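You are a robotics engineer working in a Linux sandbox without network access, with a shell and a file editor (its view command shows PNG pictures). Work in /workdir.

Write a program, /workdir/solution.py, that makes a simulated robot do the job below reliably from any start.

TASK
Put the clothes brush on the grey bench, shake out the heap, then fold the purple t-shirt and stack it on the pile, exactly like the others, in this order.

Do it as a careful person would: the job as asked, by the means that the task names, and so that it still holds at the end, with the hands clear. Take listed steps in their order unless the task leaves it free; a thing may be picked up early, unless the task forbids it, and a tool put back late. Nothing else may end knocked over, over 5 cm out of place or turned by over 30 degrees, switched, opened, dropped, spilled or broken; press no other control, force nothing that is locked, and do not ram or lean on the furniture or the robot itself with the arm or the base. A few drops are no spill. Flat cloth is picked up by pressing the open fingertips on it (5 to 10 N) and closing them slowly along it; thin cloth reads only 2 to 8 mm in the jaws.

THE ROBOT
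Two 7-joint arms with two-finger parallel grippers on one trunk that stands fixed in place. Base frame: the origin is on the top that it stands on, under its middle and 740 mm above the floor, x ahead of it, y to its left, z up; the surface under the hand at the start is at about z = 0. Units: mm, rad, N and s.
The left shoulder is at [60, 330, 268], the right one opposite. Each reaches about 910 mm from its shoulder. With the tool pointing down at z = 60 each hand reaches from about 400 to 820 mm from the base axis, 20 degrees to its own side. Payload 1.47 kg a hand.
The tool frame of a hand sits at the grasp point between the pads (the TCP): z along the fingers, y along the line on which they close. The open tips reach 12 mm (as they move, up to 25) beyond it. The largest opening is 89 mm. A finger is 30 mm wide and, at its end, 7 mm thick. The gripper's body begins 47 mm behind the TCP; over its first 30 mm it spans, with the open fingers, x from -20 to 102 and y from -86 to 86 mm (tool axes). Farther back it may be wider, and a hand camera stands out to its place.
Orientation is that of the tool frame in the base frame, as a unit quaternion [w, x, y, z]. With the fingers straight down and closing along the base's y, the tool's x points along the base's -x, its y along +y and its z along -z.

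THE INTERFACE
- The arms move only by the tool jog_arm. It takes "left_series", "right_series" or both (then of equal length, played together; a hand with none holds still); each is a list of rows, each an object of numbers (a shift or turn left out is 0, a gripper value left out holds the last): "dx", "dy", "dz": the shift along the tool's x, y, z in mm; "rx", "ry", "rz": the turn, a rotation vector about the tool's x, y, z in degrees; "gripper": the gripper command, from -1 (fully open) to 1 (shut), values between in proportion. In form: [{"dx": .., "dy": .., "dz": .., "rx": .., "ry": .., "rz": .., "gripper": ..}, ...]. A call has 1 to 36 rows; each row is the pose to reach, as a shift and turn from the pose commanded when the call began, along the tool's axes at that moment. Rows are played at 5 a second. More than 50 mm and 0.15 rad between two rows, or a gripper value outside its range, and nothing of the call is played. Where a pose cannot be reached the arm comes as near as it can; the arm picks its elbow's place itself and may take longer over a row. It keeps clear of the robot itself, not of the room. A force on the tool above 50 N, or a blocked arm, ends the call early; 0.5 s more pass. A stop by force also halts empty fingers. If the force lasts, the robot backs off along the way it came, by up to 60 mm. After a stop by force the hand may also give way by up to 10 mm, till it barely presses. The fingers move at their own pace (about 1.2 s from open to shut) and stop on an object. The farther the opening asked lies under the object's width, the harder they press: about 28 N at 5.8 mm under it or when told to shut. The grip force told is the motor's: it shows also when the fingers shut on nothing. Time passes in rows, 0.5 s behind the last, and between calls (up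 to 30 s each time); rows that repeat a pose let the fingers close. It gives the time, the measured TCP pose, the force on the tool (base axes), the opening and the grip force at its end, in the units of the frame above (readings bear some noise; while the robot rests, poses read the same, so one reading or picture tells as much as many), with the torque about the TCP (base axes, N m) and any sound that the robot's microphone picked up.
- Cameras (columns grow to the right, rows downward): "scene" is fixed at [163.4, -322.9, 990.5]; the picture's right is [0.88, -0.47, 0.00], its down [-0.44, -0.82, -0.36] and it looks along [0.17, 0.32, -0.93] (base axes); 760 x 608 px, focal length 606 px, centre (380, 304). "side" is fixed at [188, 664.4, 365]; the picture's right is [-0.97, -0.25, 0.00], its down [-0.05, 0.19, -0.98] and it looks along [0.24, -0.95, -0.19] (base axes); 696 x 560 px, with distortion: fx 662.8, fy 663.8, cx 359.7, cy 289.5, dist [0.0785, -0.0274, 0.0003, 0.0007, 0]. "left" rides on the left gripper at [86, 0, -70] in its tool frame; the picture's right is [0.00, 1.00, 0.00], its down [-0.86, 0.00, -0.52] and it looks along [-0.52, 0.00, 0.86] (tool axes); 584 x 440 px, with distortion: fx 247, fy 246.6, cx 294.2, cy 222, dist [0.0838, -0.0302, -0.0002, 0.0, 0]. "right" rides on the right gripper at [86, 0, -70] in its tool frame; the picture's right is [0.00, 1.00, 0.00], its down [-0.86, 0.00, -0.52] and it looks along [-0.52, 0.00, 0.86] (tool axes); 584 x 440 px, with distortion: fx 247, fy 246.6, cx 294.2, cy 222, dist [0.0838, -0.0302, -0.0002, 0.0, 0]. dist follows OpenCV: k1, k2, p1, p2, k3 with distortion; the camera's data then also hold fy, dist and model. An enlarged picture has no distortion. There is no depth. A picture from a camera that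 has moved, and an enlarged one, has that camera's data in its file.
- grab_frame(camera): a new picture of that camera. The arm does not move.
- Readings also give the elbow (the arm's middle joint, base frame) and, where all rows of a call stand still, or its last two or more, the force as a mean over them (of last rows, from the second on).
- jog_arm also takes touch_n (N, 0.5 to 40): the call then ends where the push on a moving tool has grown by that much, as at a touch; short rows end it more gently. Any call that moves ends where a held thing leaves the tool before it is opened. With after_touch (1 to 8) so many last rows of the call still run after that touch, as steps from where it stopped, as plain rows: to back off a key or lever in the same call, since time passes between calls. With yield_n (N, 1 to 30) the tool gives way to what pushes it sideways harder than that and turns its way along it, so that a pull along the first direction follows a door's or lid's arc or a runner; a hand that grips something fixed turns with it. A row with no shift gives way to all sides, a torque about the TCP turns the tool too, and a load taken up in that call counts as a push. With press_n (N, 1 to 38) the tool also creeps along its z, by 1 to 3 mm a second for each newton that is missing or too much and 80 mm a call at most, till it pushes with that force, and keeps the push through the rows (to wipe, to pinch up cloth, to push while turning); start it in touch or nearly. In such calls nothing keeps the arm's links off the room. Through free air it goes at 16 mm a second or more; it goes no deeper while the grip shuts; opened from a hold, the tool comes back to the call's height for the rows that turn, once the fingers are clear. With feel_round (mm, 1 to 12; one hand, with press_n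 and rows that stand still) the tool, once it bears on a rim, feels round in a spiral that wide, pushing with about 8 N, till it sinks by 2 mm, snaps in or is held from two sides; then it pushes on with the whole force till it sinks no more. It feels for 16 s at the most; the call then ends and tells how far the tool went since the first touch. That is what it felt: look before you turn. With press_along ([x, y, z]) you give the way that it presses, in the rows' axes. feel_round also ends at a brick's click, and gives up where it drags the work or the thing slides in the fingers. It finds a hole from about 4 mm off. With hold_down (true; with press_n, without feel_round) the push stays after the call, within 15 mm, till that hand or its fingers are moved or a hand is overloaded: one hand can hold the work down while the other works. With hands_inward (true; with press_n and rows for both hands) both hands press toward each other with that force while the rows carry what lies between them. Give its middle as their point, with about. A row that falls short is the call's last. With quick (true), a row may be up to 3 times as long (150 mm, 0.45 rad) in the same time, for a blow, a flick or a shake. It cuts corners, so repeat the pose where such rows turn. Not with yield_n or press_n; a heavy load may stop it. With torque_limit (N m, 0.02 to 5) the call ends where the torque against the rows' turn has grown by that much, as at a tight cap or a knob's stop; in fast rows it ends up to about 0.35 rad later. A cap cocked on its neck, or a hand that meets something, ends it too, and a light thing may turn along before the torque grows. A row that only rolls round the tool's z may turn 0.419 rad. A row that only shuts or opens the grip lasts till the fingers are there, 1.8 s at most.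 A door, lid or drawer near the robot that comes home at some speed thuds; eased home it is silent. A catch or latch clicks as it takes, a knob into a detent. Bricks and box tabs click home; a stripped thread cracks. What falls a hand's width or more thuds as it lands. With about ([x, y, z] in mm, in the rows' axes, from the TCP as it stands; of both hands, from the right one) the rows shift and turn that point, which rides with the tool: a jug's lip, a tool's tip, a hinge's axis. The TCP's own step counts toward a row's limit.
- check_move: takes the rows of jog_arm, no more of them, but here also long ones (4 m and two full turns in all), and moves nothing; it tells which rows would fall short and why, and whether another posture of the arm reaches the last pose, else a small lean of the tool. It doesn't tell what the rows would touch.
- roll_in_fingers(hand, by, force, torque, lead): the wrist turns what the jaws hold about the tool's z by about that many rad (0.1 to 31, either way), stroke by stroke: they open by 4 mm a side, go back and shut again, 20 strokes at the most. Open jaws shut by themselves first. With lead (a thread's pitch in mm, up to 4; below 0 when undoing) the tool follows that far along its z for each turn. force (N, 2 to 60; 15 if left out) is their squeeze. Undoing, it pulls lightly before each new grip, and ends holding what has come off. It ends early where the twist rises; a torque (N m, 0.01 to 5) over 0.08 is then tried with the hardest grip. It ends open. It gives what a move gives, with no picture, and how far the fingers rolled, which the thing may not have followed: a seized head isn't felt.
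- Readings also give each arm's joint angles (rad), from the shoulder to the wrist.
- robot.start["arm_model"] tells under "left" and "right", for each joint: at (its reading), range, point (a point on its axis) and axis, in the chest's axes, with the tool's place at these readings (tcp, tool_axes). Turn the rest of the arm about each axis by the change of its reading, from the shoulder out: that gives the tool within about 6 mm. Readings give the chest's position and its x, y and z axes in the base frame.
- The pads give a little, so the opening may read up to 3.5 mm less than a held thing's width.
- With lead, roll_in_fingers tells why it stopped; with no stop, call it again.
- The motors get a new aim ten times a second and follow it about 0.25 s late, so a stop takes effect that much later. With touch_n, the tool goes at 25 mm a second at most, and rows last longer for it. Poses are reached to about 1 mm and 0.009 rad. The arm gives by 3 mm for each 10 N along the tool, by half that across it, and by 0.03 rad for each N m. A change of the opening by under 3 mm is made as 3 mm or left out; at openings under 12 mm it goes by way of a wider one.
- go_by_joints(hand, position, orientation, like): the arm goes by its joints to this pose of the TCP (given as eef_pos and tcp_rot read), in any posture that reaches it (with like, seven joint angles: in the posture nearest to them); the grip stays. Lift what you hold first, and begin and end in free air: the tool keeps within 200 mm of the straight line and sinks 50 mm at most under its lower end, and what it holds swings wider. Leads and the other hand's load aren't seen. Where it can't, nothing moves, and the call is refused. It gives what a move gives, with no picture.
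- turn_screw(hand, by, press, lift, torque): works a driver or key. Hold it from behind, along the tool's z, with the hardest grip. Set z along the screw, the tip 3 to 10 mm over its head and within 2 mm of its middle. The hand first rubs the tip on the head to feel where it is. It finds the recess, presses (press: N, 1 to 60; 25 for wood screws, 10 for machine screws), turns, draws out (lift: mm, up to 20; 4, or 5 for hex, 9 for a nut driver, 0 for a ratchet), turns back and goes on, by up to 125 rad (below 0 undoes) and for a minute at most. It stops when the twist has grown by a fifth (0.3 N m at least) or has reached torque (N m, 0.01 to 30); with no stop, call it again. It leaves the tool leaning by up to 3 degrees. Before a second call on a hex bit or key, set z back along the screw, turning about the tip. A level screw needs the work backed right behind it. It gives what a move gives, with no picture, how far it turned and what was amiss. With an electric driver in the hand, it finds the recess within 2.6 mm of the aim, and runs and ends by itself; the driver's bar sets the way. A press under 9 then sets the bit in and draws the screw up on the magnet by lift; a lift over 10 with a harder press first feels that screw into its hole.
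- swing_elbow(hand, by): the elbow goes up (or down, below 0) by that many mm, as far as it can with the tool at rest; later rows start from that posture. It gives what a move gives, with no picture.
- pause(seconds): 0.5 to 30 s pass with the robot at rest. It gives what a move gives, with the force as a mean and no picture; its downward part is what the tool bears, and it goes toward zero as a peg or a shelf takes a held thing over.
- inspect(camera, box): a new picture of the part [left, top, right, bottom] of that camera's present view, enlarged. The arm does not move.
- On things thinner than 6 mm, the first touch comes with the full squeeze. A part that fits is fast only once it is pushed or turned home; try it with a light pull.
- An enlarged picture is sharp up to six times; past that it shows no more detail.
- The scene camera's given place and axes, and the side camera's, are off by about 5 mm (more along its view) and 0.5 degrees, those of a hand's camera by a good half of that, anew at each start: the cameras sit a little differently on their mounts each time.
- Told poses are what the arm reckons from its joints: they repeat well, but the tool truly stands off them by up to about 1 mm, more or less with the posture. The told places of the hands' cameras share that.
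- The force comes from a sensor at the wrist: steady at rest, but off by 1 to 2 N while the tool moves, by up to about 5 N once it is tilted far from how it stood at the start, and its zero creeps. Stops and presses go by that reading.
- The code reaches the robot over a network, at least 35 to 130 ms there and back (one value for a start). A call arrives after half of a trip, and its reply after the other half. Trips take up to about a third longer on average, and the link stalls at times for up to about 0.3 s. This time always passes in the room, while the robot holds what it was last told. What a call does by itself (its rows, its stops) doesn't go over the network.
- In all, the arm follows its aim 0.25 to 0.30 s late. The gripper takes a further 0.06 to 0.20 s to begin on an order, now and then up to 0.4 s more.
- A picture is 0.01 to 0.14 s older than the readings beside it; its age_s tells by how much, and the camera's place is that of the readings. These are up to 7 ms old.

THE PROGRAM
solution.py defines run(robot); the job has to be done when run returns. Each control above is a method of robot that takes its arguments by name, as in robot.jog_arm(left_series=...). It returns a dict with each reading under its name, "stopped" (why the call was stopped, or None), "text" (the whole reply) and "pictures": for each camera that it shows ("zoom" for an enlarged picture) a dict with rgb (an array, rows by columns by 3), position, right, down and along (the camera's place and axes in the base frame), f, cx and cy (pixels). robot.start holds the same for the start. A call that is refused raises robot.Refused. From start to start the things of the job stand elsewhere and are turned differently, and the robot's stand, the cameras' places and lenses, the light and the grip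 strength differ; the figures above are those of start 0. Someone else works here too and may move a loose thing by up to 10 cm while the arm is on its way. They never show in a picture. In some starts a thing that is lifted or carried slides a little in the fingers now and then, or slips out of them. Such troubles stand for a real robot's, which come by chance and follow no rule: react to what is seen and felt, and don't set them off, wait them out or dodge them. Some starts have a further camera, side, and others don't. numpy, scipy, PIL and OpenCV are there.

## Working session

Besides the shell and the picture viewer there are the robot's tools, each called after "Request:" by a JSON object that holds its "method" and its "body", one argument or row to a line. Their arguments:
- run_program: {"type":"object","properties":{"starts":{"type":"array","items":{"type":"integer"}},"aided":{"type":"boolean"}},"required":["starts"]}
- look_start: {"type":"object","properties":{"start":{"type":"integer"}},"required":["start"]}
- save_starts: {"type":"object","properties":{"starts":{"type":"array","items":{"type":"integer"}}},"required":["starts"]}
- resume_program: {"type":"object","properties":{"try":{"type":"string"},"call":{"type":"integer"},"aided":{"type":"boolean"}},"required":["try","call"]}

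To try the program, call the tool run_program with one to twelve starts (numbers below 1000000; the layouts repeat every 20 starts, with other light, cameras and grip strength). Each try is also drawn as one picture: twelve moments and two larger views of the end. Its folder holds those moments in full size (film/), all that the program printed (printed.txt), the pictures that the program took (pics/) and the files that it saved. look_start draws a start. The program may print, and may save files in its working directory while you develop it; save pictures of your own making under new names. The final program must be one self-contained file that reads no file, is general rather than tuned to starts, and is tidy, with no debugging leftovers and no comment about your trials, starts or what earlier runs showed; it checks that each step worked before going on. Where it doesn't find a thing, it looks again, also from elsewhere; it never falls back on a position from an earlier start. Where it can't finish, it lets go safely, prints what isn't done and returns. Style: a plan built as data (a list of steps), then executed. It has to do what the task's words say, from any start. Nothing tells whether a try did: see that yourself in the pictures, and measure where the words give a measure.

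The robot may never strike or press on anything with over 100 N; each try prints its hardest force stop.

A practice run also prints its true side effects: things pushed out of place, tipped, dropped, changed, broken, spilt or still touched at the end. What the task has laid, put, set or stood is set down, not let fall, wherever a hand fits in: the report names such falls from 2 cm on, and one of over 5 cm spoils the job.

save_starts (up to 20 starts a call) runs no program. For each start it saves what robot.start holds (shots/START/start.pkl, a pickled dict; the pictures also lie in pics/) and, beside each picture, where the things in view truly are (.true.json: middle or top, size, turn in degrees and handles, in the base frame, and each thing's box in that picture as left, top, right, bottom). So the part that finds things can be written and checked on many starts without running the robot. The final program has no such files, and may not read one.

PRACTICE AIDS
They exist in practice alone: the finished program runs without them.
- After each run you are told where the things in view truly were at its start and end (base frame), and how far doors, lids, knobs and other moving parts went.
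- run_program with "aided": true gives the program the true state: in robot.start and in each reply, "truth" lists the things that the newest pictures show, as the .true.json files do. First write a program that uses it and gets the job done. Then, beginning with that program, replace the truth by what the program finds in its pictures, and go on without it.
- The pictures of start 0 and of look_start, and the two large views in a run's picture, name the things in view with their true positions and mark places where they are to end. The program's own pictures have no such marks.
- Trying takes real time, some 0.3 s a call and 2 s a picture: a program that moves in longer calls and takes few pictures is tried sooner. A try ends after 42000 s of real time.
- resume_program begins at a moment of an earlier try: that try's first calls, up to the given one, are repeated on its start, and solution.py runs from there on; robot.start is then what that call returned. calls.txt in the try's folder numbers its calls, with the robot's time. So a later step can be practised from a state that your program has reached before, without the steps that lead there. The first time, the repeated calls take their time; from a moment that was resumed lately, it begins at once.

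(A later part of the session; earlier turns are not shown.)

```bash
cd /workdir; sed -n 250,490p dev/p4.py
```

```text
        """Pinch front and back together; a hand that got only one of them tries again, nearer to the other hand."""
        self.pinch(spots)
        middle, again = np.mean([place for place, _ in spots.values()], axis=0), {}
        for hand, (place, heading) in spots.items():
            nearer = place + 18 * direction(bearing(middle - place))
            if self.arms.gap(hand) < TWO_LAYERS and self.room.strain(hand, nearer, heading) < math.inf:
                again[hand] = nearer, heading
        if again:
            self.arms.move(dict.fromkeys(again, [{"z": 9, "opening": PINCH_OPENING}]), speed=STEADY)
            self.pinch(again)

    def check_caught(self, hands):
        if not all(1.2 < self.arms.gap(hand) < 24 for hand in hands):
            raise Trouble("the fingers did not shut on the cloth")
        self.arms.holding |= set(hands)

    def scoop_path(self, hand, place, inward, opening, step, steepest):
        """The inner finger rests on the cloth at a place, while the outer one slides up to it, lower by a step."""
        gaps = np.array([*np.arange(opening, 15.0, -6.0), 8.0])
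        beyond = np.interp(gaps, *FINGER_REACH) - TIP
        heading = wrap(inward - 90, 0, 180)
        for limit, tilt in itertools.product((steepest, steepest / 2), sorted(range(-30, 31, 2), key=abs)):
            slant = np.minimum(np.arcsin(step / (np.maximum(gaps, 18) + FINGER)), math.radians(limit))
            back = gaps / 2 * np.cos(slant) + beyond * np.sin(slant)
            z = (gaps / 2 + FINGER) * np.sin(slant) + beyond * np.cos(slant) + abs(tilt) / 4 + 3 * (gaps < 15)
            poses = np.column_stack([place - np.outer(back, direction(inward)), z, np.tile([heading, 0, tilt], (len(gaps), 1)),
                                     np.sign(wrap(inward - heading)) * np.degrees(slant), gaps * (gaps > 15)])
            if np.min(self.room.margins(hand, poses)) >= 0:
                return [{name: pose[index] for name, index in Arms.POSE.items()} for pose in poses]
        raise Trouble("the place to scoop is out of reach")

    def scoop(self, spots, *how):
        """Take all the layers of the folded shirt; a plain pinch would get only the top ones."""
        paths = {hand: self.scoop_path(hand, place, *how) for hand, place in spots.items()}
        self.arms.move({hand: [{**path[0], "z": 135}] for hand, path in paths.items()})
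        self.descend({hand: path[0]["z"] + 6 for hand, path in paths.items()})
        self.arms.move({hand: [{}] * 6 for hand in paths}, speed=STEADY, press_n=6)
        raised = {hand: min(self.arms.pose(hand)[2] - path[0]["z"], 3) for hand, path in paths.items()}
        for ease in (0, 3, 6):
            rest = {hand: [{**point, "z": point["z"] + raised[hand] + ease} for point in path[1:] if point["opening"] <= self.arms.gap(hand)]
                    for hand, path in paths.items()}
            if not self.arms.move({hand: [*path, {}, {}] for hand, path in rest.items()}, speed=STEADY, touch_n=22):
                break
        self.check_caught(spots)

    def lay(self, start, end, slope_from, low, width=None):
        """Let what hangs from the bar come down at 45 degrees between two places, and let go of it."""
        run = length(end - start)
        slope = min(run, slope_from - low)
        width = width or self.arms.bar()[5]
        self.arms.carry([{"place": start, "z": slope_from},
                         {"place": start + (end - start) * slope / run, "z": slope_from - slope},
                         {"place": end, "z": low, "width": width, "speed": SLOW}, {},
                         {"opening": 36}, {}, {"z": low + 90}])

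    def note_hold(self, middle, width, trail, slack=0.0):
        trail = np.array([trail, 0.0])
        self.face_up = False
        self.hold = Hold(middle - slack * trail + np.outer([1, -1], [0, width / 2]), trail, slack)

    # ------------------------------------------------------------ shaking out

    def pinch_edge(self, toward=None):
        """Take the shirt by the most pointed bit of its edge, if possible in a direction. Returns whether it is a corner."""
        shirt = self.see_shirt(z=10, heaped=True)
        options = []
        for off in range(-180, 180, 15):
            tip, inward, bulk = shirt.tip(direction((toward or 0) + off))
            strain, heading = self.easiest("left", tip + 28 * direction(inward), inward)
            astray = 0 if toward is None else 3 * max(abs(off) - 15, 0)
            options.append((bulk / 100 + strain / 2 + astray + 40 * (abs(self.pile.distance(tip)) < 70), off, tip, inward, heading, bulk))
        _, _, tip, inward, heading, bulk = min(options)
        self.rest("right")
        try:
            self.pinch({"left": (tip + 28 * direction(inward), heading)}, top=self.floor(tip) + 10)
        except Trouble:
            self.arms.move({"left": [{"z": 150, "opening": PINCH_OPENING}]})
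            self.pinch({"left": (tip + 70 * direction(inward), heading)}, top=self.floor(tip) + 15)
            return False
        return bulk < 3600 and area(shirt.mask) > 110000

    def shake_and_trail(self, high, low, swerve):
        """Shake the shirt in the left hand, and lower it along the bench, so that its lowest end lies apart."""
        start = np.array([min(270.0, self.room.back - 410), max(self.lane[0] + 110, -150.0)])
        end = np.array([370.0, min(start[1] + high - low, self.room.left - 150)])
        half_way = np.array([start[0] + swerve * (start[1] > -50), (start[1] + end[1]) / 2])
        up, down = {"z": high}, {"z": high - 110}
        self.arms.move({"left": [{"place": start + [20, 60], "z": 500, "heading": outward("left", start)}, {"place": start, **up},
                                 down, down, up, up, down, down, up, up, up, {"z": high - 40, "speed": 55},
                                 {"place": half_way, "z": (high + low) / 2 - 30, "speed": 55},
                                 {"place": end, "z": low, "heading": outward("left", end), "speed": 55}]})
        return start, end

    def pinch_tail(self, start, end):
        """Take the end of the trailed shirt with the right hand, if it hung at full length."""
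        view = View(self.look({"right": np.minimum(start + 0.3 * (end - start), [400, 130])}, z=280, heading=0), 6.0, self.room)
        if area(opened(view.mask("shirt"), 20)) < 15000:
            return False
        tip, inward, _ = Shirt(view).tip(direction(bearing(start - end)))
        place = tip + 26 * direction(inward)
        strain, heading = self.easiest("right", place, inward)
        if length(place - end) < 0.6 * length(start - end) or strain == math.inf:
            return False
        self.pinch({"right": (place, heading)}, top=8)
        return True

    def take_off_pile(self):
        """A shirt that came to lie badly on the pile goes back onto the bench."""
        view = View(self.look({self.work_with("right"): self.pile.middle}, z=370), PILE_HEIGHT + 12, self.room)
        if area(view.mask("shirt") & (self.pile.distance(MAP) < 0)) > 15000:
            place = Shirt(view).inside(self.pile.at(90, 90), 35)
            self.pinch({"right": (place, self.easiest("right", place, self.pile.angle)[1])}, top=self.floor(place) + 15)
            lane = np.array([370, min(self.hem_y + 360, 300)])
            self.arms.move({"right": [{"z": 340}, {"place": lane, "z": 300, "heading": 45},
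                                      {"z": 50}, {"opening": 60}, {}, {"z": 220}]}, speed=70)
        self.stacked = False

    def shake_out(self):
        """The lowest point of a hanging shirt is a corner, so end with a corner in each hand."""
        if self.stacked:
            self.take_off_pile()
        corner, self.corner = self.corner, None
        if corner:
            self.pinch({self.work_with("left"): corner})
        by_corner = bool(corner) or self.pinch_edge()
        for _ in range(4):
            start, end = self.shake_and_trail(*((840, 300, 0) if by_corner else (740, 160, 140)))
            if by_corner and self.pinch_tail(start, end):
                self.stretch(540)
                return self.lay_away(470)
            self.arms.move({"left": [{"place": end + [110, 20], "z": 40}, {"opening": 60}, {}, {"z": 200}]}, speed=70)
            self.pinch_edge(bearing(start - end))
            by_corner = True
        raise Trouble("the shirt does not hang loose")

    def stretch(self, width, shakes=2):
        """Lift the shirt, draw the hands apart till it pulls, and shake it."""
        self.arms.carry([{"z": 100}, {"place": [HANG_X + 40, self.hem_y + 320], "z": 580, "angle": 90, "width": width}, {}], speed=80)
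        if not self.arms.carry([{"width": 820}], speed=5, touch_n=3):
            raise Trouble("the shirt does not come taut")
        width = self.arms.bar()[5] - 6
        up, down = {"z": 580}, {"z": 490}
        self.arms.carry([{"width": width - 10}, *[down, down, up, up] * shakes, {"width": width}], speed=FAST)

    def lay_away(self, depth):
        """Lay the stretched shirt down so that the hands end at the wall."""
        y, width = sum(self.lane) / 2, self.arms.bar()[5]
        start, end = np.array([HANG_X, y]), np.array([self.room.back - 68, y])
        slope_from = np.clip(depth - 15, end[0] - start[0], 520)
        self.lay(start, end, slope_from, 14, min(width, self.lane[1] - self.lane[0] - 50))
        self.note_hold(end, width, -1, slope_from - (end[0] - start[0]))

    def lay_toward(self):
        """Lay the stretched shirt down so that the hands end near the robot; what hung on the far side ends on top."""
        y, width = self.hem_y + 320, self.arms.bar()[5]
        start, end = np.array([self.room.back - 75, y]), np.array([np.clip(self.room.back - 455, 180, 265), y])
        self.arms.carry([{"place": [min(start[0], 420), y], "z": 565}, {"place": start + [27, 0], "z": 555}, {}])
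        self.lay(start, end, length(end - start) - 10, 14)
        self.note_hold(end - [PLEAT, 0], width, 1)

    # ------------------------------------------------------------ spreading

    def see_fit(self):
        self.fit = Fit.best(self.see_shirt(), self.hold)
        self.face_up |= self.fit.face_up()

    def best_pair(self):
        """Of the landmarks in sight, the two that bring the shirt nearest to lying spread with its hem to the right."""
        ranks = {("shoulder", True): 0, ("sleeve", False): 2, ("shoulder", False): 2.5, ("sleeve", True): 3}
        spots, options = self.fit.spots(), []
        pinches = {key: self.easiest("right" if key[0] == "hem" else "left", *spots[key][:2]) for key in spots}
        upper = [key for key in spots if key[0] != "hem" and pinches[key][0] < math.inf]
        for left, right in itertools.product(upper, spots.keys() & {("hem", 1), ("hem", -1)}):
            span = spots[left][0] - spots[right][0]
            crossed = span[1] < -40 or (span[0] > 0 and span @ direction(outward("left", spots[left][0]) + 90) < 50)
            if length(span) > 230 and not crossed and pinches[right][0] < math.inf:
                ends = np.array([np.multiply(LANDMARKS[name][0], [1, side]) for name, side in (left, right)])
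                cost = ranks[left[0], left[1] == right[1]] + 2.5 * (length(ends - self.fit.held).max() < 110)
                cost += sum(spots[key][2] + pinches[key][0] / 80 for key in (left, right))
                options.append((cost, ends, {hand: (spots[key][0], pinches[key][1]) for key, hand in zip((left, right), HANDS)}))
        if options:
            return min(options, key=lambda option: option[0])[1:]
        if upper:
            key = min(upper, key=lambda key: 1.5 * (key[0] != "sleeve") + spots[key][2] + pinches[key][0] / 80)
            self.corner = spots[key][0], pinches[key][1]
        raise Trouble("no corners of the shirt can be made out that would bring its hem to the right")

    def spread(self):
        """Take better and better pairs of corners, till the shirt lies flat along the bench."""
        for _ in range(5):
            self.see_fit()
            if self.fit.fold_ends() is not None:
                return
            ends, spots = self.best_pair()
            self.pinch_through(spots)
            self.stretch(length(ends[1] - ends[0]) - 90)
            if ends[0, 1] * ends[1, 1] > 0:
                self.lay_toward()
            else:
                self.lay_away(np.abs((PATTERN - ends[0]) @ direction(bearing(ends[1] - ends[0]) + 90)).max())
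        raise Trouble("the shirt does not come to lie flat")

    # ------------------------------------------------------------ folding

    def pinch_line(self, ends):
        """Pinch a line along the bench: its shoulder end with the left hand, its hem end with the right."""
        axis = bearing(ends[1] - ends[0])
        self.pinch_through({hand: (end, self.easiest(hand, end, axis, 45)[1]) for hand, end in zip(HANDS, ends)})

    def fold_first_side(self):
        """Lifted by its far fold line and laid toward the robot, the shirt turns over, with that side folded onto it."""
        for _ in range(4):
            ends, turns_over = self.fit.fold_ends(), self.hold.trail[0] > 0
            if ends is None:
                raise Trouble("the shirt does not lie spread")
            face_up = self.face_up != turns_over
            self.pinch_line(ends)
            self.stretch(self.arms.bar()[5] - 10, shakes=0)
            self.lay_toward()
            self.face_up = face_up
            self.see_fit()
            if turns_over and not self.face_up and self.second_fold() is not None:
                return
        raise Trouble("the first side does not fold")

    def second_fold(self):
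        """Where to pinch the sleeve and the hem, and where to bring them; None unless the first fold is straight and in its place."""
        ends, shirt = self.fit.fold_ends(), self.fit.shirt
        if ends is None:
            return None
        fold = shirt.edge[(shirt.normals[:, 0] < -0.8) & (shirt.edge[:, 1] < ends[0, 1]) & (shirt.edge[:, 1] > ends[1, 1])]
        if len(fold) < 40:
            return None
        line = np.polyfit(fold[:, 1], fold[:, 0], 1)
        halves = ends[:, 0] - FOLD_ENDS[:, 1] - np.polyval(line, ends[:, 1])
        if np.abs(np.polyval(line, fold[:, 1]) - fold[:, 0]).max() > 20 or (np.abs(halves - PACKET[1] / 2) > [19, 40]).any():
            return None
        spots = {hand: self.side_grip(hand, anchor, points) for hand, anchor, points in zip(HANDS, FOLD_ENDS, (SLEEVE_GRIPS, HEM_GRIPS))}
        if not all(spots.values()):
            return None
        grips, across = np.array([place for place, _ in spots.values()]), direction(-math.degrees(math.atan(line[0])))
```

```bash
cd /workdir; cat dev/p1.py
```

```text
"""Put the clothes brush on the bench, shake out the purple t-shirt, fold it and stack it on the pile.

All lengths are mm and all angles degrees, in the robot's base frame.
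"""
import contextlib
import itertools
import math
import re
from dataclasses import dataclass

import cv2
import numpy as np
from scipy.spatial import cKDTree
from scipy.spatial.transform import Rotation, Slerp


class Trouble(Exception):
    """A step did not work."""


# ---------------------------------------------------------------- plane geometry

def direction(angle):
    return np.stack([np.cos(np.radians(angle)), np.sin(np.radians(angle))], axis=-1)


def bearing(vector):
    vector = np.asarray(vector)
    return np.degrees(np.arctan2(vector[..., 1], vector[..., 0]))


def length(vector):
    return np.linalg.norm(vector, axis=-1)


def wrap(angle, about=0.0, period=360.0):
    return about + (angle - about + period / 2) % period - period / 2


def turned(points, angle):
    c, s = direction(angle)
    return np.asarray(points) @ np.array([[c, s], [-s, c]])


@dataclass
class Box:
    """A rectangle seen from above; size[0] is measured along its angle."""
    middle: np.ndarray
    size: tuple
    angle: float

    def at(self, along, across=0.0):
        return self.middle + turned([along, across], self.angle)

    def local(self, points):
        return turned(np.asarray(points) - self.middle, -self.angle)

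    def corners(self):
        return np.array([self.at(a * self.size[0] / 2, b * self.size[1] / 2)
                         for a, b in ((1, 1), (1, -1), (-1, -1), (-1, 1))])

    def distance(self, points):
        """How far points lie outside the rectangle; below zero inside it."""
        beyond = np.abs(self.local(points)) - np.array(self.size) / 2
        return length(np.maximum(beyond, 0)) + np.minimum(beyond.max(axis=-1), 0)


# ---------------------------------------------------------------- the arms and the room
# A pose is [x, y, z, heading, lean, tilt, slant, opening] of the point between the fingertips. The
# heading is the side on which the hand camera stands, so the jaws close across it. The lean tips the
# fingers away from the shoulder, which lengthens the reach and draws the camera back from the wall.
# The tilt tips them toward the heading. The slant tips them to its left, and so lowers the right one.

HANDS = ("left", "right")
SIDE = {"left": 1, "right": -1}
SHOULDER = {hand: np.array([60.0, 330.0 * SIDE[hand], 268.0]) for hand in HANDS}
FOOT_RADIUS, FOOT_HEIGHT = 72.0, 330.0
TIP = 22.0                      # fingertips beyond the TCP
FINGER = 7.0                    # thick, at its end
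FINGER_REACH = ([15, 30, 45, 60, 75, 89], [24.7, 24.6, 23.1, 20.6, 16.9, 12.0])     # opening, tips beyond the TCP
WIDE_OPEN = 89.0
UPRIGHT = {"tilt": 0, "slant": 0}
WRIST_BACK, WRIST_IN, WRIST_REACH = 269.0, 76.0, (185.0, 632.0)
UPPER_ARM, FOREARM, ELBOW_ROOM = 298.0, 351.0, 140.0
ROLL_RANGE = 150.0              # heading to either side of the arm's own direction
HULL = np.array([               # balls around the hand: tool x, y, z from the fingertips, and radius
    [0, 0, -20, 18], [0, 58, -85, 30], [0, -58, -85, 30], [92, 0, -95, 36], [0, 0, -160, 52], [0, 0, -285, 62]])
FINGERS_DOWN = Rotation.from_euler("x", 180, degrees=True)
BENCH_SIZE = (780.0, 1380.0)
SHELF_DEPTH, SHELF_HEIGHT = 315.0, 690.0
FAST, STEADY, SLOW = 110.0, 48.0, 25.0      # mm a row
JAW_STEP = 11.0                 # mm of opening a row


def outward(hand, position):
    return bearing(np.asarray(position)[..., :2] - SHOULDER[hand][:2])


def orientation(hand, poses):
    out = outward(hand, poses)
    angles = np.stack([out, -poses[..., 4], poses[..., 3] - out], axis=-1)
    return Rotation.from_euler("ZYZ", angles, degrees=True) * FINGERS_DOWN * tipped(poses[..., 5:7])


def tipped(tilt_and_slant):
    return Rotation.from_euler("XY", np.asarray(tilt_and_slant)[..., ::-1], degrees=True)


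def heading_along(hand, position, axis):
    """Of the two headings along an axis, the one that rolls the wrist less."""
    return float(wrap(axis, outward(hand, position) + 10, 180))


@dataclass
class Room:
    """The edges of the bench. Walls stand behind it and to its right, and a shelf hangs over it."""
    near: float
    back: float
    right: float
    left: float

    def beyond(self, places):
        """How far places lie off the bench."""
        x, y = places[..., 0], places[..., 1]
        return np.maximum.reduce([self.near - x, x - self.back, self.right - y, y - self.left])

    def leeway(self, hand):
        """How far an elbow may stray to the side."""
        return min(150, SHOULDER[hand][1] - self.right - 135)

    def margins(self, hand, poses):
        """What is left of the arm's reach and of its distance from the room: as it folds up, and as it stretches out."""
        turns = orientation(hand, poses)
        flange = poses[:, :3] - SHOULDER[hand] - turns.apply([0, 0, WRIST_BACK])
        fingers, out = turns.apply([0, 0, 1]), flange[:, :2] / length(flange[:, :2])[:, None]
        ahead = length(flange[:, :2]) + WRIST_IN * fingers[:, 2]
        up = flange[:, 2] - WRIST_IN * (fingers[:, :2] * out).sum(axis=1)
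        stretch = np.hypot(ahead, up)
        bend = np.arccos(np.clip((stretch ** 2 + UPPER_ARM ** 2 - FOREARM ** 2) / (2 * stretch * UPPER_ARM), -1, 1))
        elbow_y = SHOULDER[hand][1] + UPPER_ARM * np.cos(np.arctan2(up, ahead) + bend) * out[:, 1]
        x, y, z = (poses[:, :3, None] + turns.as_matrix() @ HULL[:, :3].T).transpose(1, 0, 2)
        shelf = np.maximum(self.back - SHELF_DEPTH - x, SHELF_HEIGHT - z)
        other_foot = np.sqrt((x - SHOULDER[hand][0]) ** 2 + (y + SHOULDER[hand][1]) ** 2 + np.maximum(z - FOOT_HEIGHT, 0) ** 2)
        clear = np.minimum.reduce([self.back - 8 - x, y - self.right - 8, shelf, other_foot - FOOT_RADIUS]) - HULL[:, 3]
        return (np.minimum(stretch - WRIST_REACH[0], elbow_y - self.right - ELBOW_ROOM),
                np.minimum(WRIST_REACH[1] - stretch, clear.min(axis=1)))

    def lean(self, hand, poses):
        """For each pose the lean nearest to its own that fits, and the margin there."""
        poses = np.atleast_2d(np.asarray(poses, float))
        changes = np.array(sorted(range(-30, 91, 2), key=abs), float)
        trial = np.repeat(poses, len(changes), axis=0)
        trial[:, 4] = np.clip(trial[:, 4] + np.tile(changes, len(poses)), -20, 90)
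        folding, stretching = (margin.reshape(len(poses), -1) for margin in self.margins(hand, trial))
        margin = np.minimum(folding, stretching)
        margin[np.outer(np.where(folding[:, 0] < 0, 1, -1), changes) > 0] = -math.inf
        best = np.arange(len(poses)), np.argmax(np.minimum(margin, 0), axis=1)
        return trial[:, 4].reshape(margin.shape)[best], margin[best]

    def strain(self, hand, place, heading, z=5.0):
        """How awkward it is to set both fingertips down at a place; infinite where they can't be."""
        lean, margin = (value[0] for value in self.lean(hand, [*place, z, heading, 0, 0, 0]))
        roll = wrap(heading - outward(hand, place))
        slant = abs(lean * math.sin(math.radians(roll)))
        crowded = length(place) < 130 or min(length(place - SHOULDER[other][:2]) for other in HANDS) < 160
        if margin < 0 or crowded or lean > 44 or slant > 9 or abs(roll) > ROLL_RANGE:
            return math.inf
        return abs(lean) + 2 * slant


def round_the_shoulder(hand, poses):
    """A straight run of poses, bent outward where it cuts close to the arm's own shoulder."""
    offsets = poses[:, :2] - SHOULDER[hand][:2]
    radii = length(offsets)
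    least = np.minimum(np.linspace(radii[0], radii[-1], len(poses)), 330)
    poses[:, :2] += offsets * np.maximum(least / radii - 1, 0)[:, None]
    return poses


def changed(values, names, change):
    """A copy of a vector with the named entries of a waypoint put in."""
    values = values.copy()
    for name, index in names.items():
        if name in change:
            values[index] = change[name]
    return values


class Linkage:
    """An arm's joints. The robot follows the tool with the least change of them, so the elbow creeps sideways."""

    def __init__(self, hand, start):
        model = start["arm_model"][hand]
        self.hand, self.zero, self.axes = hand, np.array(model["at"]), np.array(model["axis"])
        self.points = np.array([*model["point"], model["tcp"]]) + [0, 0, SHOULDER[hand][2]]
        self.tool = Rotation.from_matrix(np.transpose(model["tool_axes"])).as_matrix()

    def forward(self, angles):
        """A point of each joint and the TCP, the joints' axes, and the tool's axes."""
        turns = list(itertools.accumulate(Rotation.from_rotvec(self.axes * (angles - self.zero)[:, None]).as_matrix(), np.matmul))
        links = np.einsum("nij,nj->ni", turns, np.diff(self.points, axis=0))
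        return np.cumsum([self.points[0], *links], axis=0), np.einsum("nij,nj->ni", turns, self.axes), turns[-1] @ self.tool

    def follow(self, angles, position, turn, steps=4, free=True):
        for _ in range(steps):
            points, axes, tool = self.forward(angles)
            error = [*(position - points[-1]) / 300, *Rotation.from_matrix(turn.as_matrix() @ tool.T).as_rotvec()]
            rates = np.vstack([np.cross(axes, points[-1] - points[:-1]).T / 300, axes.T]) * free
            step = rates.T @ np.linalg.solve(rates @ rates.T + 1e-3 * np.eye(6), error)
            angles = angles + step / max(1, np.abs(step).max() / 0.2)
        return angles

    def upright(self, position, turn):
        """The posture for a pose of the TCP with the elbow up and the wrist in the middle of its range."""
        out, side = outward(self.hand, position - turn.apply([0, 0, 247])), SIDE[self.hand]
        roll = wrap(bearing(turn.apply([0, 1, 0])) + 90 - out)
        guess = np.array([-side * math.radians(out), -0.2, 0, 1.9, 0, 1.4, side * math.radians(roll)])
        return self.follow(guess, position, turn, steps=30, free=np.arange(7) != 2)

    def drift(self, angles):
        """How far the elbow stands aside of the arm's direction and the shoulder is turned off it; and the forearm's least y."""
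        points, axes, tool = self.forward(np.asarray(angles))
        out = outward(self.hand, points[-1] - 247 * tool[:, 2])
        return (abs((points[3] - SHOULDER[self.hand])[:2] @ direction(out + 90)),
                abs(math.degrees(angles[0]) + SIDE[self.hand] * out), points[3, 1] - 55 * abs(axes[3, 1]) - 50)


class Arms:
    """Moves the hands through waypoints. A waypoint is a dict of the values that change."""
    POSE = {"place": slice(0, 2), "z": 2, "heading": 3, "lean": 4, "tilt": 5, "slant": 6, "opening": 7}
    BAR = {"place": slice(0, 2), "z": slice(2, 4), "angle": 4, "width": 5, "slant": 6, "opening": 7}

    def __init__(self, robot):
        self.robot = robot
        self.now = robot.start
        self.linkages = {hand: Linkage(hand, robot.start) for hand in HANDS}
        self.room = None
        self.opening = dict.fromkeys(HANDS, WIDE_OPEN)
        self.tilt_and_slant = dict.fromkeys(HANDS, (0.0, 0.0))
        self.holding = set()

    def tcp(self, hand):
        w, x, y, z = self.now[hand + "_tcp_rot"]
        return np.array(self.now[hand + "_eef_pos"], float), Rotation.from_quat([x, y, z, w])

    def gap(self, hand):
        return self.now[hand + "_finger_gap"]

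    def pose(self, hand):
        position, turn = self.tcp(hand)
        tip = position + turn.apply([0, 0, TIP])
        turn = turn * tipped(self.tilt_and_slant[hand]).inv()
        fingers, out = turn.apply([0, 0, 1]), outward(hand, tip)
        lean = math.degrees(math.atan2(fingers[:2] @ direction(out), -fingers[2]))
        upright = Rotation.from_euler("YZ", [lean, -out], degrees=True) * turn
        heading = out + bearing(upright.apply([1, 0, 0]))
        return np.array([*tip, heading, lean, *self.tilt_and_slant[hand], self.opening[hand]])

    def bar(self):
        """Both hands as the ends of a bar: middle, both heights, angle from right to left, width, slant, opening."""
        left, right = self.pose("left"), self.pose("right")
        span = left[:3] - right[:3]
        return np.array([*(left[:2] + right[:2]) / 2, left[2], right[2], wrap(bearing(span), 90), length(span), *left[6:]])

    def unwind(self, hand, position, turn):
        self.now = self.robot.go_by_joints(hand=hand, position=position.tolist(), orientation=np.roll(turn.as_quat(), 1).tolist(),
                                           like=self.linkages[hand].upright(position, turn).tolist())

    def wound(self, hand, angles, position, turn):
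        """Above 1 where the elbow has crept too far, and the hand is in free air to set that right."""
        aside, off, least_y = self.linkages[hand].drift(angles)
        in_free_air = position[2] > 120 and turn.apply([0, 0, 1])[2] < -0.72
        return in_free_air * max(aside / self.room.leeway(hand) / 0.5, off / 55, (self.room.right + 75 - least_y) / 35)

    def keep_elbow_up(self, hand):
        """Else the elbow would meet the wall or the other arm in the end."""
        position, turn = self.tcp(hand)
        with contextlib.suppress(self.robot.Refused):
            if self.linkages[hand].drift(self.now[hand + "_joint angles"])[0] > 85 and hand in self.holding:
                self.now = self.robot.swing_elbow(hand=hand, by=200)
            if self.wound(hand, self.now[hand + "_joint angles"], position, turn) > (1.3 if hand == "left" and len(self.holding) == 2 else 0.85):
                self.unwind(hand, position, turn)

    def move(self, paths, speed=FAST, **options):
        """Play a list of waypoints for each hand named in paths."""
        here = {hand: self.pose(hand) for hand in paths}
        legs = []
        for step in itertools.zip_longest(*paths.values(), fillvalue={}):
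            goal = {hand: changed(here[hand], self.POSE, {"lean": 0, **change}) for hand, change in zip(paths, step)}
            for hand, pose in goal.items():
                pose[3] = wrap(pose[3], outward(hand, pose))
            legs.append(({hand: round_the_shoulder(hand, np.linspace(here[hand], goal[hand], 24)) for hand in paths},
                         min(change.get("speed", speed) for change in step)))
            here = goal
        return self.play(legs, **options)

    def carry(self, path, speed=STEADY, **options):
        """Play waypoints of the bar between the hands; the hands turn with it."""
        first = here = self.bar()
        start = {hand: self.pose(hand) for hand in HANDS}
        legs = []
        for change in path:
            goal = changed(here, self.BAR, change)
            bars = np.linspace(here, goal, 24)
            level = np.sqrt(np.maximum(bars[:, 5] ** 2 - (bars[:, 2] - bars[:, 3]) ** 2, 1))
            half = direction(bars[:, 4]) * level[:, None] / 2
            leg = {}
            for index, hand in enumerate(HANDS):
                place = bars[:, :2] + SIDE[hand] * half
                heading = start[hand][3] + bars[:, 4] - first[4]
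                out = outward(hand, place - WRIST_BACK * np.sin(np.radians(bars[:, 6:7])) * direction(heading + 90))
                lean_and_tilt = np.linspace([0, 0] if legs else start[hand][4:6], 0, len(bars))
                leg[hand] = np.column_stack([place, bars[:, 2 + index], np.clip(heading, out - ROLL_RANGE, out + ROLL_RANGE),
                                             lean_and_tilt, bars[:, 6:]])
            legs.append((leg, change.get("speed", speed)))
            here = goal
        return self.play(legs, **options)

    def rows(self, legs):
        """Cut legs, each a dense run of poses with a speed, into rows of TCP position, turn and opening."""
        last = {hand: (*self.tcp(hand), self.opening[hand]) for hand in legs[0][0]}
        rows = []
        for leg, speed in legs:
            tracks, cost = {}, 1e-4
            for hand, poses in leg.items():
                poses = poses.copy()
                poses[:, 4] = self.room.lean(hand, poses)[0]
                turns = Rotation.concatenate([last[hand][1], orientation(hand, poses[1:])])
                positions = np.vstack([last[hand][0], poses[1:, :3] - turns[1:].apply([0, 0, TIP])])
                swing = (turns[:-1].inv() * turns[1:]).magnitude() / (0.3 if speed > STEADY else 0.135)
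                cost = np.maximum(cost, np.maximum(length(np.diff(positions, axis=0)) / speed, swing))
                tracks[hand] = positions, turns, last[hand][2], poses[-1, 7]
            spent = np.concatenate([[0], np.cumsum(cost)])
            count = math.ceil(max(spent[-1], *(abs(goal - start) / JAW_STEP - 0.5 for *_, start, goal in tracks.values())))
            for number, mark in enumerate(np.linspace(0, spent[-1], count + 1)[1:], 1):
                for hand, (positions, turns, start, goal) in tracks.items():
                    done = JAW_STEP * (number + 0.5) >= abs(goal - start)
                    last[hand] = (np.array([np.interp(mark, spent, axis) for axis in positions.T]), Slerp(spent, turns)(mark),
                                  goal if done else start + math.copysign(JAW_STEP * (number + 0.2), goal - start))
                rows.append(dict(last))
        return rows

    def send(self, rows, options):
        series = {}
        for hand in rows[0]:
            origin, turn = self.tcp(hand)
            series[hand + "_series"] = [
                dict(zip(("dx", "dy", "dz", "rx", "ry", "rz", "gripper"),
                         map(float, [*turn.inv().apply(position - origin), *(turn.inv() * goal).as_rotvec(degrees=True),
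                                     1 - 2 * opening / WIDE_OPEN])))
                for position, goal, opening in (row[hand] for row in rows)]
        self.now = self.robot.jog_arm(**series, **options)

    def play(self, legs, **options):
        """Run the legs and check the outcome. Returns whether a wanted touch ended them early."""
        rows = self.rows(legs)
        if max(speed for _, speed in legs) > STEADY:
            options["quick"] = True
        for hand, (_, _, opening) in rows[-1].items():
            self.opening[hand], self.tilt_and_slant[hand] = opening, legs[-1][0][hand][-1, 5:7]
            if opening > 0:
                self.holding.discard(hand)
        stalls = 0
        while stalls < 6:
            count, before = self.one_call(rows), len(rows)
            self.send(rows[:count], options)
            why = self.now["stopped"]
            if any(self.gap(hand) < 0.8 for hand in self.holding):
                raise Trouble("what was held slipped out of the fingers")
            if why and "left the tool" not in why:
                if "touch_n" in options:
                    return True
                raise Trouble(f"the arm was stopped: {why}")
            if "press_n" in options:
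                return False
            rows = self.left_over(rows, count, bool(why))
            stalls += len(rows) == before
            for hand in legs[0][0]:
                self.keep_elbow_up(hand)
            if not rows:
                return False
        raise Trouble("a hand does not get to its place")

    def one_call(self, rows):
        """How many rows can be played before an elbow has to be seen to."""
        angles = {hand: np.array(self.now[hand + "_joint angles"]) for hand in rows[0]}
        limits = {hand: max(1, self.wound(hand, angles[hand], *self.tcp(hand)) + 0.5) for hand in rows[0]}
        for count, row in enumerate(rows[:36], 1):
            for hand, (position, turn, _) in row.items():
                angles[hand] = self.linkages[hand].follow(angles[hand], position, turn)
                if count > 1 and self.wound(hand, angles[hand], position, turn) > limits[hand]:
                    return count
        return count

    def left_over(self, rows, count, stopped):
        """The rows still to be played after a call. If one fell short, those after it are shifted by as much."""
        offsets = np.array([[self.tcp(hand)[0] - row[hand][0] for hand in row] for row in rows[:count]])
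        away = length(offsets).max(axis=1)
        short = [int(re.findall(r"\d+", note)[0]) for name, note in self.now.items() if "out of reach" in name]
        if stopped:
            return rows[int(np.argmin(away)):]
        if not short:
            return rows[count - 1:] if len(rows) > count else []
        index = min(short) - 1
        shifts = dict(zip(rows[0], offsets[index]))
        twists = {hand: self.tcp(hand)[1] * turn.inv() for hand, (_, turn, _) in rows[index].items()}
        if away[index] > 40 or max(twist.magnitude() for twist in twists.values()) > 0.25:
            raise Trouble("a hand does not get to its place")
        return [{hand: (position + shifts[hand], twists[hand] * turn, opening) for hand, (position, turn, opening) in row.items()}
                for row in rows[index + 1:]]
```

```bash
cd /workdir; cat dev/dbg.py; ls runs | tail -30; ls runs/026_start81 | head -80
```

```text
import time as _time, functools as _ft, traceback as _tb, builtins as _bi
DBG = dict(mock=None, limit=None, job=None, n=0, hours=3.6)
_run = run
class _Limit(BaseException): pass
def _fmt(v):
    if isinstance(v, np.ndarray): return str(v.round(1).tolist())
    if isinstance(v, (float, np.floating)): return f'{v:.1f}'
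    if isinstance(v, dict): return '{' + ', '.join(f'{k}: {_fmt(x)}' for k, x in v.items()) + '}'
    if isinstance(v, (list, tuple)): return '(' + ', '.join(map(_fmt, v)) + ')'
    if isinstance(v, Box): return f'Box{_fmt((v.middle, v.size, v.angle))}'
    if isinstance(v, (str, int, bool, type(None), np.integer, np.bool_)): return str(v)
    return type(v).__name__
def log(*a): _bi.print(f"{DBG['job'].arms.now['clock']:6.1f}", *map(_fmt, a), file=DBG['log'], flush=True)
def _after(cls, name, fn):
    old = getattr(cls, name)
    @_ft.wraps(old)
    def new(self, *a, **k):
        r = old(self, *a, **k)
        try: fn(self, r, *a, **k)
        except Exception: log('dbg error', _tb.format_exc())
        return r
    setattr(cls, name, new)
def _image(shirt):
    v = shirt.view
    im = np.clip(np.exp(np.dstack([v.light + v.tint[..., 1], v.light, v.light + v.tint[..., 0]])) * 190 * v.seen[..., None], 0, 255).astype('u1')
    for c in to_cells(shirt.edge): im[c[1], c[0]] = (0, 255, 255)
    return im
def _save(im, tag):
    r = DBG['job'].room; a, b = to_cells([r.near + 60, r.left - 1120]), to_cells([r.back + 20, r.left + 40]); a = np.maximum(a, 0)
    im = np.ascontiguousarray(im[a[1]:b[1], a[0]:b[0]][::-1, ::-1]); DBG['n'] += 1
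    cv2.putText(im, f"{DBG['n']} {DBG['job'].arms.now['clock']:.0f}s {tag}", (3, 14), 0, .45, (0, 255, 0)); cv2.imwrite(f"d{DBG['n']:02d}.png", im)
def _shirt(self, r, *a, **k):
    DBG['shirt'] = self; _save(_image(self), f'area {area(self.mask) / 1000:.0f} hid {self.hidden:.0f}')
def _fit(self, r, *a, **k):
    f = self.fit; im = _image(f.shirt)
    for part, c in ((f.main, (0, 255, 0)), (f.flap, (255, 200, 0))):
        for p in to_cells(part.place(SEAM)[f.flat(part) > 0]): im[p[1], p[0]] = c
    cv2.polylines(im, [to_cells(f.hold.ends)], False, (0, 0, 255))
    for p in to_cells(f.shirt.printed()): im[p[1], p[0]] = (255, 255, 255)
    spots = f.spots()
    for s in spots.values(): cv2.circle(im, to_cells(s[0]).tolist(), 4, (0, 128, 255))
    DBG['n'] -= 1; _save(im, f'fit {f.score:.0f} up {f.face_up()} hid {f.shirt.hidden:.0f}')
    log('FIT', DBG['n'], f.score, 'held', f.held, 'up', f.face_up(), 'ends', f.fold_ends(), list(spots))
    if m := DBG['mock']:
        log('   true held', DBG.get('held'))
def _send(self, r, rows, options):
    n = self.now; DBG['calls'] = DBG.get('calls', 0) + 1
    log('  jog', len(rows), options, n['stopped'] or '', *[f"| {h[0]} {self.pose(h)[:5].round().astype(int).tolist()} gap {self.gap(h)} g{n[h + '_grip_force']} F{n[h + '_force']} e{np.round(n[h + '_elbow']).astype(int).tolist()} q{_fmt(np.array(n[h + '_joint angles'])[[0, 1, 2, 4, 6]])}" for h in rows[0]])
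    if 'short' in n['text'] or ('press_n' not in options and not n['stopped'] and any(length(self.tcp(h)[0] - rows[-1][h][0]) > 5 for h in rows[-1])):
        log('   TEXT', [self.tcp(h)[0] - rows[-1][h][0] for h in rows[-1]], {k: v for k, v in n.items() if not k.startswith(('left_', 'right_', 'chest', 'pict', 'text', 'truth'))}, n['text'][:520].replace('\n', ' / '), *[n[h + '_joint angles'].__repr__() for h in HANDS])
    if (m := DBG['mock']) and all(m.att.values()): DBG['held'] = np.array([m.c.U[m.att[h][0]].mean(0)[::-1] for h in HANDS])
    if DBG['limit'](): raise _Limit
_after(Shirt, '__init__', _shirt); _after(Job, 'see_fit', _fit); _after(Arms, 'send', _send)
def _trace(name):
    old = getattr(Job, name)
    @_ft.wraps(old)
    def new(self, *a, **k):
        log('>', name, a, k or '')
        r = old(self, *a, **k)
        if r is not None: log('<', name, r)
        return r
    setattr(Job, name, new)
for _n in 'find grasp free_place pinch scoop lay shake_and_trail stretch lay_toward lay_away best_pair second_fold check_shape note_hold carry_tray see_collar within_sides skim see_shoulders touch_down take_off_pile'.split():
    if hasattr(Job, _n): _trace(_n)
def _step(step):
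    old = step.action
    def new(job):
        DBG['job'] = job; DBG['step'] = step.name; log('=====', step.name, f"real {(_time.time() - DBG['t0']) / 60:.0f} min")
        if DBG['mock']: DBG['mock'].tag = step.name
        if step.name == DBG.get('until'): raise _Limit
        try: return old(job)
        except Exception as e: log('!!!!!', step.name, repr(e), '' if isinstance(e, Trouble) else _tb.format_exc()); raise
    step.action = new
for _s in PLAN: _step(_s)
def _shot(job, tag):
    if DBG['mock']: return
    DBG['s'] = DBG.get('s', 0) + 1; ims = []
    for cam in ('scene', 'side'):
        if cam in job.robot.start['pictures']: ims.append(cv2.resize(job.robot.grab_frame(camera=cam)['pictures'][cam]['rgb'][..., ::-1], (700, 560)))
    im = np.hstack(ims); cv2.putText(im, f"s{DBG['s']} {job.arms.now['clock']:.0f}s {tag}", (3, 550), 0, .9, (0, 255, 0), 2); cv2.imwrite(f"s{DBG['s']:02d}.jpg", im); log('SHOT', DBG['s'], tag)
for _n in ('shake_and_trail', 'stretch', 'see_shirt', 'see_packet', 'scoop', 'see_collar'): _after(Job, _n, lambda self, r, *a, _n=_n, **k: _shot(self, _n))
_after(Arms, 'unwind', lambda self, r, hand, *a: log('UNWIND', hand, self.now[hand + '_joint angles']))
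_carry = Arms.carry
def _truth(self, r, *a, **k):
    for t in DBG.get('truth') or []:
        if 'purple' in t['name']:
            loc = lambda P: self.pile.local(np.array(P)[..., :2]).round() if self.stacked else np.array(P)[..., :2]
            log('TRUE', {k: (loc(v) if k in ('corners', 'own_corners', 'neck', 'centre') else v) for k, v in t.items() if k not in ('name', 'box')})
        if 'pink' in t['name'] and self.stacked: log('TRUE pink', self.pile.local(t['centre'][:2]), t['yaw'] + 90 - self.pile.angle)
_pic = Job.picture
def _pic2(self, hand):
    grab = self.robot.grab_frame
    class R:
        def grab_frame(_, **k): r = grab(**k); DBG['truth'] = r.get('truth'); return r
    robot, self.robot = self.robot, R()
    try: DBG['pic'] = _pic(self, hand); return DBG['pic']
    finally: self.robot = robot
Job.picture = _pic2
for _n in ('see_shirt', 'see_packet'): _after(Job, _n, _truth)
def _onpile(job, r, ims=[]):
    p = DBG['pic']; t = np.linspace(240, -240, 400); A, B = np.meshgrid(t, t, indexing='ij'); P = job.pile.middle + turned(np.dstack([A, B]), job.pile.angle)
    im = cv2.remap(p['rgb'], *project(p, np.dstack([P, np.full_like(A, 58)])), cv2.INTER_CUBIC).astype('f4'); im = np.clip(im * 215 / np.percentile(im, 97), 0, 255).astype('u1')[..., ::-1].copy()
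    cv2.rectangle(im, (82, 49), (318, 351), (0, 255, 0), 1); ims.append(im); cv2.imwrite('seq.png', np.hstack(ims))
_after(Job, 'see_shoulders', _onpile)
def run(robot):
    DBG.update(log=open('log.txt', 'w'), n=0, t0=_time.time())
    if not DBG['mock']: DBG['limit'] = lambda: _time.time() - DBG['t0'] > DBG['hours'] * 3600 or DBG['job'].arms.now['clock'] > DBG.get('clock', 1e9)
    try: _run(robot)
    except _Limit: print('limit')
017_start68
017_start70
017_start71
017_start74
017_start78
017_start79
018_start68
019_start68
020_start68
021_start68
022_start68
023_start1
023_start21
023_start61
024_start1
024_start21
024_start61
025_start68
026_start81
026_start82
026_start83
026_start84
026_start85
026_start87
026_start89
026_start92
026_start93
026_start95
026_start96
026_start97
calls.txt
d01.png
d02.png
d03.png
d04.png
d05.png
d06.png
d07.png
d08.png
d09.png
d10.png
d11.png
d12.png
d13.png
d14.png
d15.png
d16.png
d17.png
d18.png
d19.png
d20.png
d21.png
d22.png
d23.png
d24.png
d25.png
d26.png
d27.png
d28.png
d29.png
d30.png
d31.png
d32.png
d33.png
d34.png
d35.png
d36.png
d37.png
film
film.png
log.txt
pics
printed.txt
s01.jpg
s02.jpg
s03.jpg
s04.jpg
s05.jpg
s06.jpg
s07.jpg
s08.jpg
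s09.jpg
s10.jpg
s11.jpg
s12.jpg
s13.jpg
s14.jpg
s15.jpg
s16.jpg
s17.jpg
s18.jpg
s19.jpg
s20.jpg
s21.jpg
s22.jpg
s23.jpg
s24.jpg
s25.jpg
s26.jpg
s27.jpg
s28.jpg
s29.jpg
s30.jpg
seq.png
solution.py
```

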